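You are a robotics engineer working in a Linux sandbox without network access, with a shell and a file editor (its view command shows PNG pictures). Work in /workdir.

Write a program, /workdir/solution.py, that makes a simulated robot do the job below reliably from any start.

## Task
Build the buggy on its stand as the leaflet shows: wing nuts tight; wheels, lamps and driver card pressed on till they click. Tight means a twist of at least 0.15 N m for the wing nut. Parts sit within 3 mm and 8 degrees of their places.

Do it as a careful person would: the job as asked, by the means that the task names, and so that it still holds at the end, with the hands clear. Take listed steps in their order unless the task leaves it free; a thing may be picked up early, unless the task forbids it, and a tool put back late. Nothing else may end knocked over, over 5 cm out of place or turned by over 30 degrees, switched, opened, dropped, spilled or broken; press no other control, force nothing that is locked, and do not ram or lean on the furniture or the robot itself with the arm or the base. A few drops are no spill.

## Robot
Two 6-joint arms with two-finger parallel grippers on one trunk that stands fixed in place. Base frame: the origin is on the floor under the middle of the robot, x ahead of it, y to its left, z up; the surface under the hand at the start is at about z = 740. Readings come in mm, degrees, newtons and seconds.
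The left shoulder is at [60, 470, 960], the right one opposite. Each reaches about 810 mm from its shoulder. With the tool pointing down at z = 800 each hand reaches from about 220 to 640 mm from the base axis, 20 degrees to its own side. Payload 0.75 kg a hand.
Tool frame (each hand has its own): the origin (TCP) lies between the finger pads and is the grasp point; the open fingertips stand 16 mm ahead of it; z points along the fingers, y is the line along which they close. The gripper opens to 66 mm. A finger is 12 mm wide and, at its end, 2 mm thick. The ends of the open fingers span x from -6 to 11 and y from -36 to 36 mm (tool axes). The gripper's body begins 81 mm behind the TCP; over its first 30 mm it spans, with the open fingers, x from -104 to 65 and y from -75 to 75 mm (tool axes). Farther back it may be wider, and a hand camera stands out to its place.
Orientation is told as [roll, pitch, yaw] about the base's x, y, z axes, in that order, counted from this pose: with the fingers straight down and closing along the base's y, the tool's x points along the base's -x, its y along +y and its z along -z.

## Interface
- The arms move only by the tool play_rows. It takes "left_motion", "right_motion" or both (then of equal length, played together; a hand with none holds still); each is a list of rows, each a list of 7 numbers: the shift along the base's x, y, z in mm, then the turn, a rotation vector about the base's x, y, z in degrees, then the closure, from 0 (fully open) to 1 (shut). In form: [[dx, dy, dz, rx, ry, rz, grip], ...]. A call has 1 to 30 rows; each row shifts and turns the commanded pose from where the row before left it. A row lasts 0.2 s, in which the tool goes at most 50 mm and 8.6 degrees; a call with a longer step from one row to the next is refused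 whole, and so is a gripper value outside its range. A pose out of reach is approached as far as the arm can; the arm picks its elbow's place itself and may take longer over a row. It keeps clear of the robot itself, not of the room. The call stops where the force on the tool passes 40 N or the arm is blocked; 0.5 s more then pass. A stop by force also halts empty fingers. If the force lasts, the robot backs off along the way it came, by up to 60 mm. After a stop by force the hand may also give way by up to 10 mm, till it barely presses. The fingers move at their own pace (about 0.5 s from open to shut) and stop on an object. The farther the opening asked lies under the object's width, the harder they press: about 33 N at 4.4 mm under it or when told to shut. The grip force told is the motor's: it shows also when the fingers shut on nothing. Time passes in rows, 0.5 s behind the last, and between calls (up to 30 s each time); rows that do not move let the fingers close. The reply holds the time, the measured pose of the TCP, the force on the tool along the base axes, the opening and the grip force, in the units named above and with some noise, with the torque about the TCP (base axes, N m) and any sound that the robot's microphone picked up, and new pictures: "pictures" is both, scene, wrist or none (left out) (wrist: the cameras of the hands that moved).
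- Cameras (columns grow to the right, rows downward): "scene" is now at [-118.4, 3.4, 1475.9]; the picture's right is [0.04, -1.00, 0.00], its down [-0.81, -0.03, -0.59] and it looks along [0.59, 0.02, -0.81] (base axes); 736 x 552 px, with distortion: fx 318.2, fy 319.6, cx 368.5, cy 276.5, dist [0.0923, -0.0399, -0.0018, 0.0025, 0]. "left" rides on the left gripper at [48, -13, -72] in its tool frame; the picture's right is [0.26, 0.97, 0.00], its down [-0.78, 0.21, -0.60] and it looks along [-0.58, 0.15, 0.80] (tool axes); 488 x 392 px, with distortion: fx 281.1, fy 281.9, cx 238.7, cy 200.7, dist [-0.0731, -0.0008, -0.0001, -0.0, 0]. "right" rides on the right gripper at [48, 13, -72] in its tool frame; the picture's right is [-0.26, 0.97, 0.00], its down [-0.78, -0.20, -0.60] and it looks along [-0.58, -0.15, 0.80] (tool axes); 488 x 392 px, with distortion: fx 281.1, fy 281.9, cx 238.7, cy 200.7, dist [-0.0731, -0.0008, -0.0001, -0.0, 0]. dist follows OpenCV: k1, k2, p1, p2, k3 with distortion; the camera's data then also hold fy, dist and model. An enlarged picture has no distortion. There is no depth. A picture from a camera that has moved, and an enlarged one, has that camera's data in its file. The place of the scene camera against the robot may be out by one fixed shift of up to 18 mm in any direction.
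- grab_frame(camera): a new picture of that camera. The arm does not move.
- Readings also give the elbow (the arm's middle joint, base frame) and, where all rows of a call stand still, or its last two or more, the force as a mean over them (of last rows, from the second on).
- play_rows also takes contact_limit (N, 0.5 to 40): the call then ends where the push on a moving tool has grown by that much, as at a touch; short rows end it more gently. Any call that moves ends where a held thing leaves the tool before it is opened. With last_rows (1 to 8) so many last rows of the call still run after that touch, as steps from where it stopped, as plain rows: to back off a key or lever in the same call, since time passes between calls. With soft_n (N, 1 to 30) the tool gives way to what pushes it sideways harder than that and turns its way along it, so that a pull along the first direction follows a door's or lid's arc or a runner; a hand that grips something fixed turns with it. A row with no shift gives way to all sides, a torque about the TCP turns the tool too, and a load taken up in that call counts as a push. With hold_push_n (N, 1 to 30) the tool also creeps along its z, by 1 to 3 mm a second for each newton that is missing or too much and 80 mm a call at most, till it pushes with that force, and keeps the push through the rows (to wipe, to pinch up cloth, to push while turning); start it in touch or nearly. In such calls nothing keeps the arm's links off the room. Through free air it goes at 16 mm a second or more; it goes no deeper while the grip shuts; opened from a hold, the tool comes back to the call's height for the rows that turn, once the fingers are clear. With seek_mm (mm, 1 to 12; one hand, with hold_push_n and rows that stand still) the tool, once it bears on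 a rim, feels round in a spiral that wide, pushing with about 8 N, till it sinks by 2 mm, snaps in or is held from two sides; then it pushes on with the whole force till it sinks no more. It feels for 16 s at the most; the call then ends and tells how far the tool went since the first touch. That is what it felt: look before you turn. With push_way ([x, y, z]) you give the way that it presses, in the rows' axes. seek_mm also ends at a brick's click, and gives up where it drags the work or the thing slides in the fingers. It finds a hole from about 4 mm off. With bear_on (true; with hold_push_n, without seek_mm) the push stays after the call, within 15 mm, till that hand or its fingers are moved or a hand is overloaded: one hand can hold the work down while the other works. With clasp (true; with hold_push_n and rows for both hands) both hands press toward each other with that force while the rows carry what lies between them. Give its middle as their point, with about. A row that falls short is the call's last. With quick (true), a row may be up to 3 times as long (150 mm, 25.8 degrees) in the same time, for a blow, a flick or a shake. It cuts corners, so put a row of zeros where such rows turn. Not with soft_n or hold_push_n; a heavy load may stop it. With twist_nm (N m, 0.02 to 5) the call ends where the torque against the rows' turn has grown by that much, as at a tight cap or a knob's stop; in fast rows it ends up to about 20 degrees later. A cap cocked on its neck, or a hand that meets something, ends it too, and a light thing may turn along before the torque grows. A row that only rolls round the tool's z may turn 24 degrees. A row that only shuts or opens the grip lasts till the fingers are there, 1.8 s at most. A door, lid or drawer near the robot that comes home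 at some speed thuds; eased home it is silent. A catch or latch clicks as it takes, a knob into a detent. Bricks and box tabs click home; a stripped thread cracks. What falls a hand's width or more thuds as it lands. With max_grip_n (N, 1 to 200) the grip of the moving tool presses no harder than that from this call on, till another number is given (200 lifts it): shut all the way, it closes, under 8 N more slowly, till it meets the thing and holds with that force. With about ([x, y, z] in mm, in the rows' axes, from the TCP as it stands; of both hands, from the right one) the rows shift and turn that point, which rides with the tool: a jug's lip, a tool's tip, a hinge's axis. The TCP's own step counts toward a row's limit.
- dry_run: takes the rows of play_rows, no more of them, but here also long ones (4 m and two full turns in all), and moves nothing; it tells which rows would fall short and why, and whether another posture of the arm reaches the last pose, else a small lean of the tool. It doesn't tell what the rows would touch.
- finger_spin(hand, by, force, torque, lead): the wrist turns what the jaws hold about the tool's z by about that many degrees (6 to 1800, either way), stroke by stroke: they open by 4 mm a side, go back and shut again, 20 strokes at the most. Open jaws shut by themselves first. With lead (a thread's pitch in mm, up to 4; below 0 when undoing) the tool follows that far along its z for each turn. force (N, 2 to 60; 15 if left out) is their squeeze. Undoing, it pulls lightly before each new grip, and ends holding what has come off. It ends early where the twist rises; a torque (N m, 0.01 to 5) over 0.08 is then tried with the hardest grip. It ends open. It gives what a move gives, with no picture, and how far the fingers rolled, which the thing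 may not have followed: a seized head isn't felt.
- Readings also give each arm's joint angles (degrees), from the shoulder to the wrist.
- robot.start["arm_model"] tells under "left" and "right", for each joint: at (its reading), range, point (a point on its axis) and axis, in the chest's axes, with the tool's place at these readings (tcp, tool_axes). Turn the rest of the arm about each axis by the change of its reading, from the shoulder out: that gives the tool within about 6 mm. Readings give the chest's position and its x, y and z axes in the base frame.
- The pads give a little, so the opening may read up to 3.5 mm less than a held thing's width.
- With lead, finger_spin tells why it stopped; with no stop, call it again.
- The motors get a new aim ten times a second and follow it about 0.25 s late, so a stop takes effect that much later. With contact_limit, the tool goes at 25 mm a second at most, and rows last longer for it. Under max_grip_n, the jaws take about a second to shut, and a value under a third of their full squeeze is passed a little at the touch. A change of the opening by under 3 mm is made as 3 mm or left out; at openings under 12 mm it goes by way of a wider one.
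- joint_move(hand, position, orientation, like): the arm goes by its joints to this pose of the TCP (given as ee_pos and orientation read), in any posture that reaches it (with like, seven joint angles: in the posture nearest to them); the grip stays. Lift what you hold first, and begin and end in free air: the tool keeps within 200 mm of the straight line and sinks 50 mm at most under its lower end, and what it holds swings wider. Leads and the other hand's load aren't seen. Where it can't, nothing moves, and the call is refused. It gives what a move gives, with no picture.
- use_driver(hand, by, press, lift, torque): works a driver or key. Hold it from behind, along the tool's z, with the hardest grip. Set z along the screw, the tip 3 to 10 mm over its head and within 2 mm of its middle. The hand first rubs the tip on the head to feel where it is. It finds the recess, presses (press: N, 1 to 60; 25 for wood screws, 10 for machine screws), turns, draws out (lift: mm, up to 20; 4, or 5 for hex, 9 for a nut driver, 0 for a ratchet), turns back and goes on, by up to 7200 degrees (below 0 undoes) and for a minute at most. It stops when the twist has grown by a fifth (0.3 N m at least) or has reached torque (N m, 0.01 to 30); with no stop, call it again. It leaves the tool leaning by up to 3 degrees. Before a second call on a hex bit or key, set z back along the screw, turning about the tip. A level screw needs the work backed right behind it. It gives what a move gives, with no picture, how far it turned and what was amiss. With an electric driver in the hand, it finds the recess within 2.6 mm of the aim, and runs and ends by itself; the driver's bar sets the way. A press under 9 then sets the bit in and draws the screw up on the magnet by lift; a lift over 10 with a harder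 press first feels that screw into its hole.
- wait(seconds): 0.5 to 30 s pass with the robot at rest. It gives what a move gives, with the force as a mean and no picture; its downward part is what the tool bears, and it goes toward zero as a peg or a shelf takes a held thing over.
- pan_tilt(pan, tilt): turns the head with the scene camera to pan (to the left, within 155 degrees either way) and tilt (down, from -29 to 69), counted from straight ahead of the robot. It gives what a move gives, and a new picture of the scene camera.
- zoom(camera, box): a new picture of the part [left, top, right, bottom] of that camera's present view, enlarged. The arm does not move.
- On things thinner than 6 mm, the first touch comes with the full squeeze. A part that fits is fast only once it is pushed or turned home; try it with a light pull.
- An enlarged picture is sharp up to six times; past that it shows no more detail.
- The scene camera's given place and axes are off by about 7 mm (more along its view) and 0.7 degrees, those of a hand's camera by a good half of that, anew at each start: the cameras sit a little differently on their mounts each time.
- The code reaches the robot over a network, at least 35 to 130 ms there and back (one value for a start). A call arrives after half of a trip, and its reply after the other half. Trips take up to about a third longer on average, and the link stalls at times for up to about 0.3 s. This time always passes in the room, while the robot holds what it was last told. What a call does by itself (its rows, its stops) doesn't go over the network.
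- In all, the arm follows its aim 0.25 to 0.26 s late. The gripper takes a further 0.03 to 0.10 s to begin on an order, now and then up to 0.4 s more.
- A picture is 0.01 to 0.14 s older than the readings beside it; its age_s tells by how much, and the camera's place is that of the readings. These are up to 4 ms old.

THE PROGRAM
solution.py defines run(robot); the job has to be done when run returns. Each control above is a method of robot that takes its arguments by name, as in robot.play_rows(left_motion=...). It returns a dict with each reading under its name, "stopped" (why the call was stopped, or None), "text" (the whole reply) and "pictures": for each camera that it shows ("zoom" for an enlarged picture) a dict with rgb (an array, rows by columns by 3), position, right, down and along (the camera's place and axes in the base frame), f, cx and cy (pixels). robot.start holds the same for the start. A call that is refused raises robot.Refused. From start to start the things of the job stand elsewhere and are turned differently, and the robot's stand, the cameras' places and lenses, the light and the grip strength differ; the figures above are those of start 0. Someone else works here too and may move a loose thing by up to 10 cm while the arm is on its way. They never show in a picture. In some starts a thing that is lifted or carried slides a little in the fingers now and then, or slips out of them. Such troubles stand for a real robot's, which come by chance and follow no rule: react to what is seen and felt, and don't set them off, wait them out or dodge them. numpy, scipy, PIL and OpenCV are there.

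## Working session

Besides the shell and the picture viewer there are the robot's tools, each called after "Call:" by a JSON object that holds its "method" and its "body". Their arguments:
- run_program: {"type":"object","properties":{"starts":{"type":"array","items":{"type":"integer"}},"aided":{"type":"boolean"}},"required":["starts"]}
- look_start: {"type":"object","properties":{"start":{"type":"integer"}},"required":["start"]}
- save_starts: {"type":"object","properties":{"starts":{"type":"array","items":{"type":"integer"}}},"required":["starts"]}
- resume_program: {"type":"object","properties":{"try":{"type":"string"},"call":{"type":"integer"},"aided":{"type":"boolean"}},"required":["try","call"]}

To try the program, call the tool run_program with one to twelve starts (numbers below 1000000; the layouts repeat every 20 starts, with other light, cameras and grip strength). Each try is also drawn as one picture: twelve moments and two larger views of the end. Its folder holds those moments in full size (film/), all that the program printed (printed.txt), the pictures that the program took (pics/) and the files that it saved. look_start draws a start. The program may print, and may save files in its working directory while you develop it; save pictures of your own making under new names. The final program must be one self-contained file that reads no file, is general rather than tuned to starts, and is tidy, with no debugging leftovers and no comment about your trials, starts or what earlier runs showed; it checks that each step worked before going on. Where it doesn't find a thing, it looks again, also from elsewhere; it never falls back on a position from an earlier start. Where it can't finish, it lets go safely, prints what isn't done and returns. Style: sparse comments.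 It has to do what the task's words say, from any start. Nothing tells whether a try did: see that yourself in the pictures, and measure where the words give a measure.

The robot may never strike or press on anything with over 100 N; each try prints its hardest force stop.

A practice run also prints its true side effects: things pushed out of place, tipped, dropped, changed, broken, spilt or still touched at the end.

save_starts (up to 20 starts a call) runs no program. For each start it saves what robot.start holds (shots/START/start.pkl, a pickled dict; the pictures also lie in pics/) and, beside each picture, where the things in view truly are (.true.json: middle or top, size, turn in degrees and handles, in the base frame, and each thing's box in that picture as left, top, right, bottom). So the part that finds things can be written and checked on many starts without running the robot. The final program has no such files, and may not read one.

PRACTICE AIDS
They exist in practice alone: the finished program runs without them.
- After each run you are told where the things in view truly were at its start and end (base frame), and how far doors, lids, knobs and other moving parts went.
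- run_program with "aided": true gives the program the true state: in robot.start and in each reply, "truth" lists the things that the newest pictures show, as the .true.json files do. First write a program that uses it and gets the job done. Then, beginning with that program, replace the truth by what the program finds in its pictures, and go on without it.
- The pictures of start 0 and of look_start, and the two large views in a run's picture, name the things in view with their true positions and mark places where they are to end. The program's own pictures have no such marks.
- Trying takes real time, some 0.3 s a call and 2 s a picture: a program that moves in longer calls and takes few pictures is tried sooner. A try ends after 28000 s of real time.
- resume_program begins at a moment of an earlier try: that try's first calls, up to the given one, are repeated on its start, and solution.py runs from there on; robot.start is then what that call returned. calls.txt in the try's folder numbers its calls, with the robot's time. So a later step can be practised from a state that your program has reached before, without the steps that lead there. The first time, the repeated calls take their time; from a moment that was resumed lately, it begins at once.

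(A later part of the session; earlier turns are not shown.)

View /workdir/runs/052_start104/film.png

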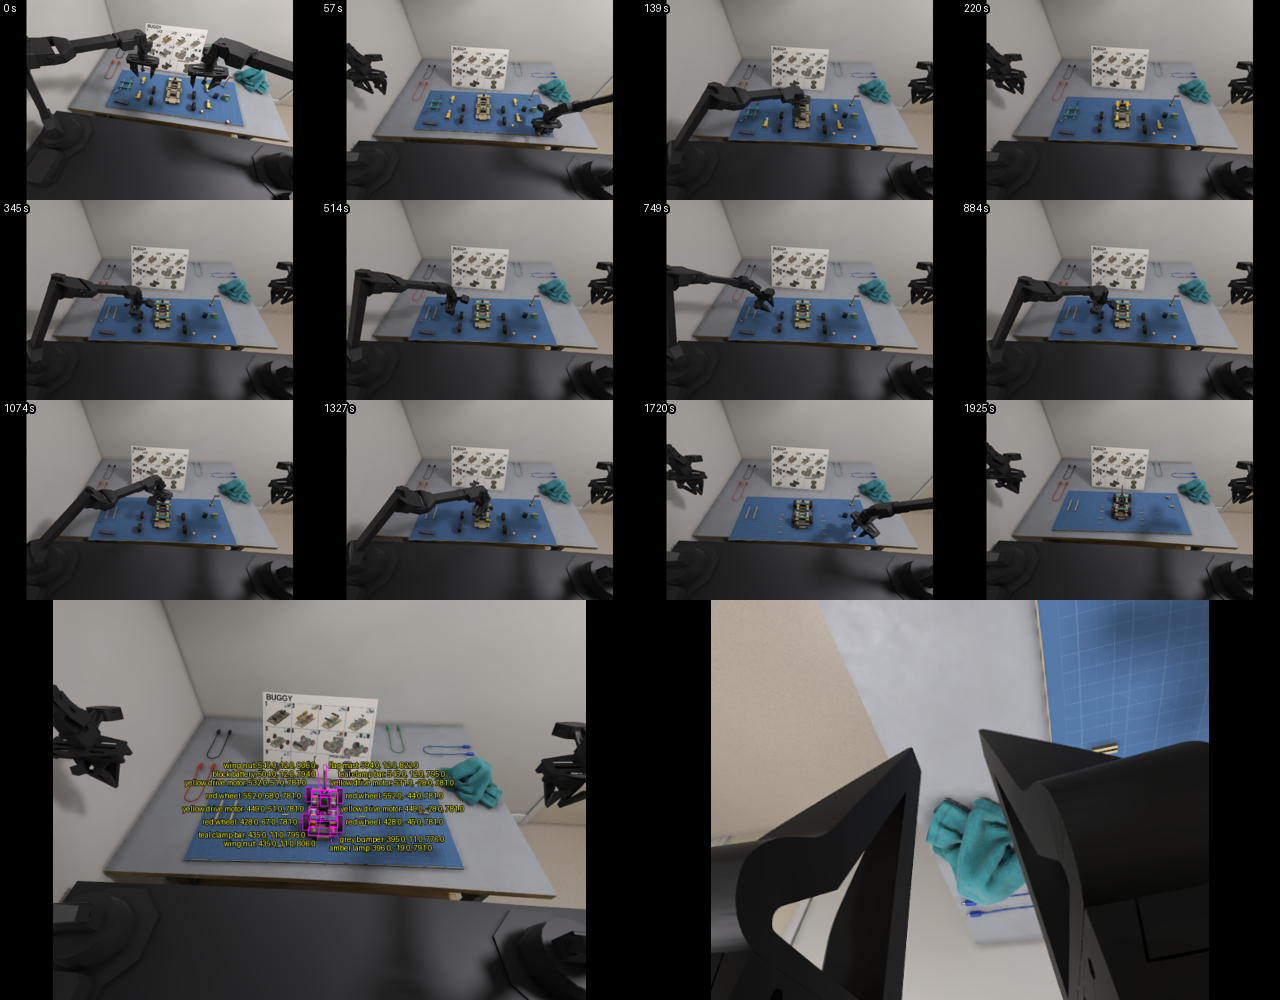

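View /workdir/runs/052_start115/film.png

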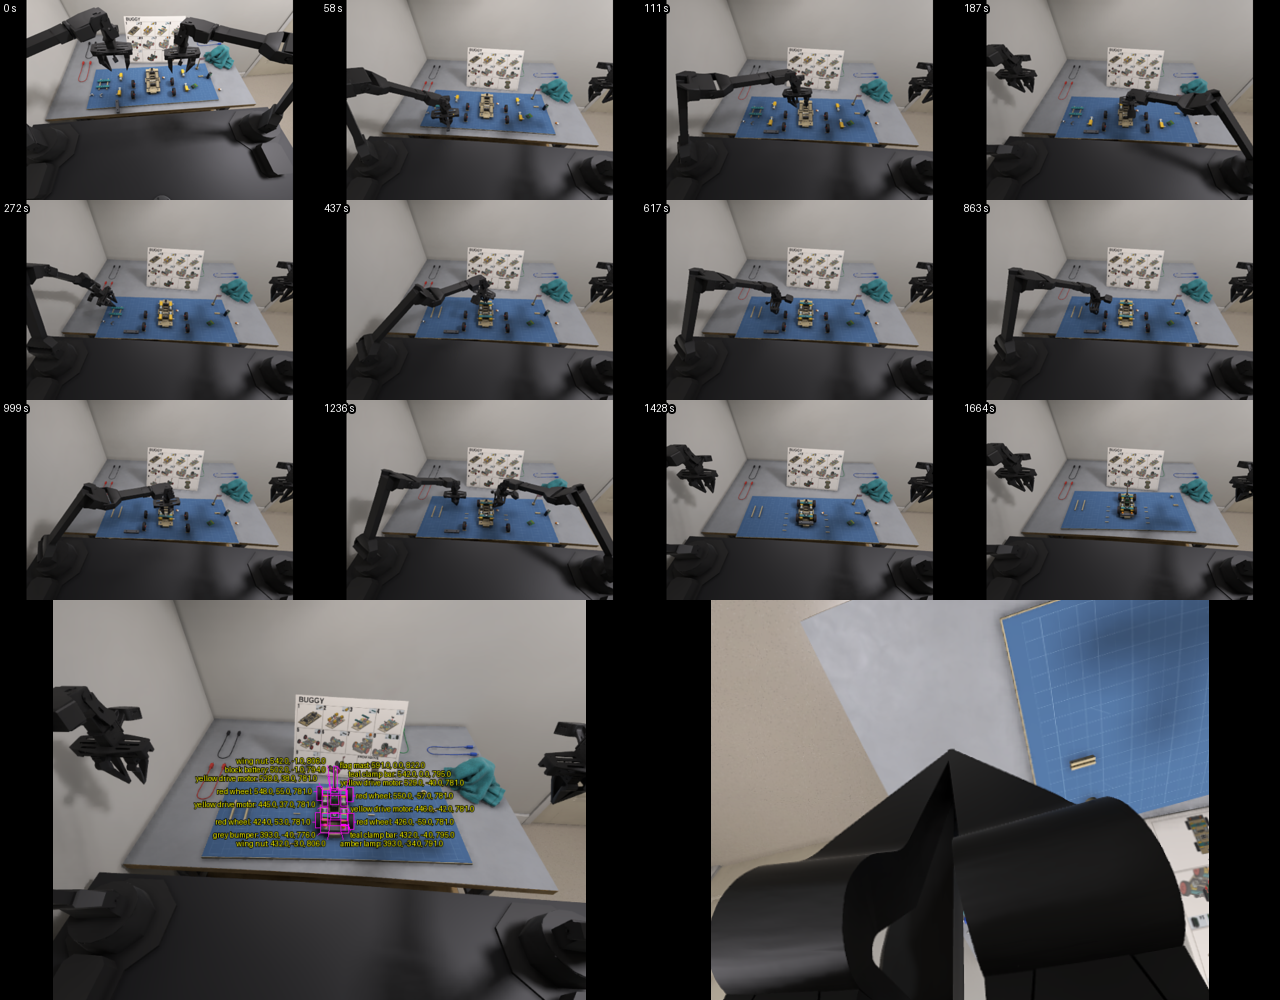

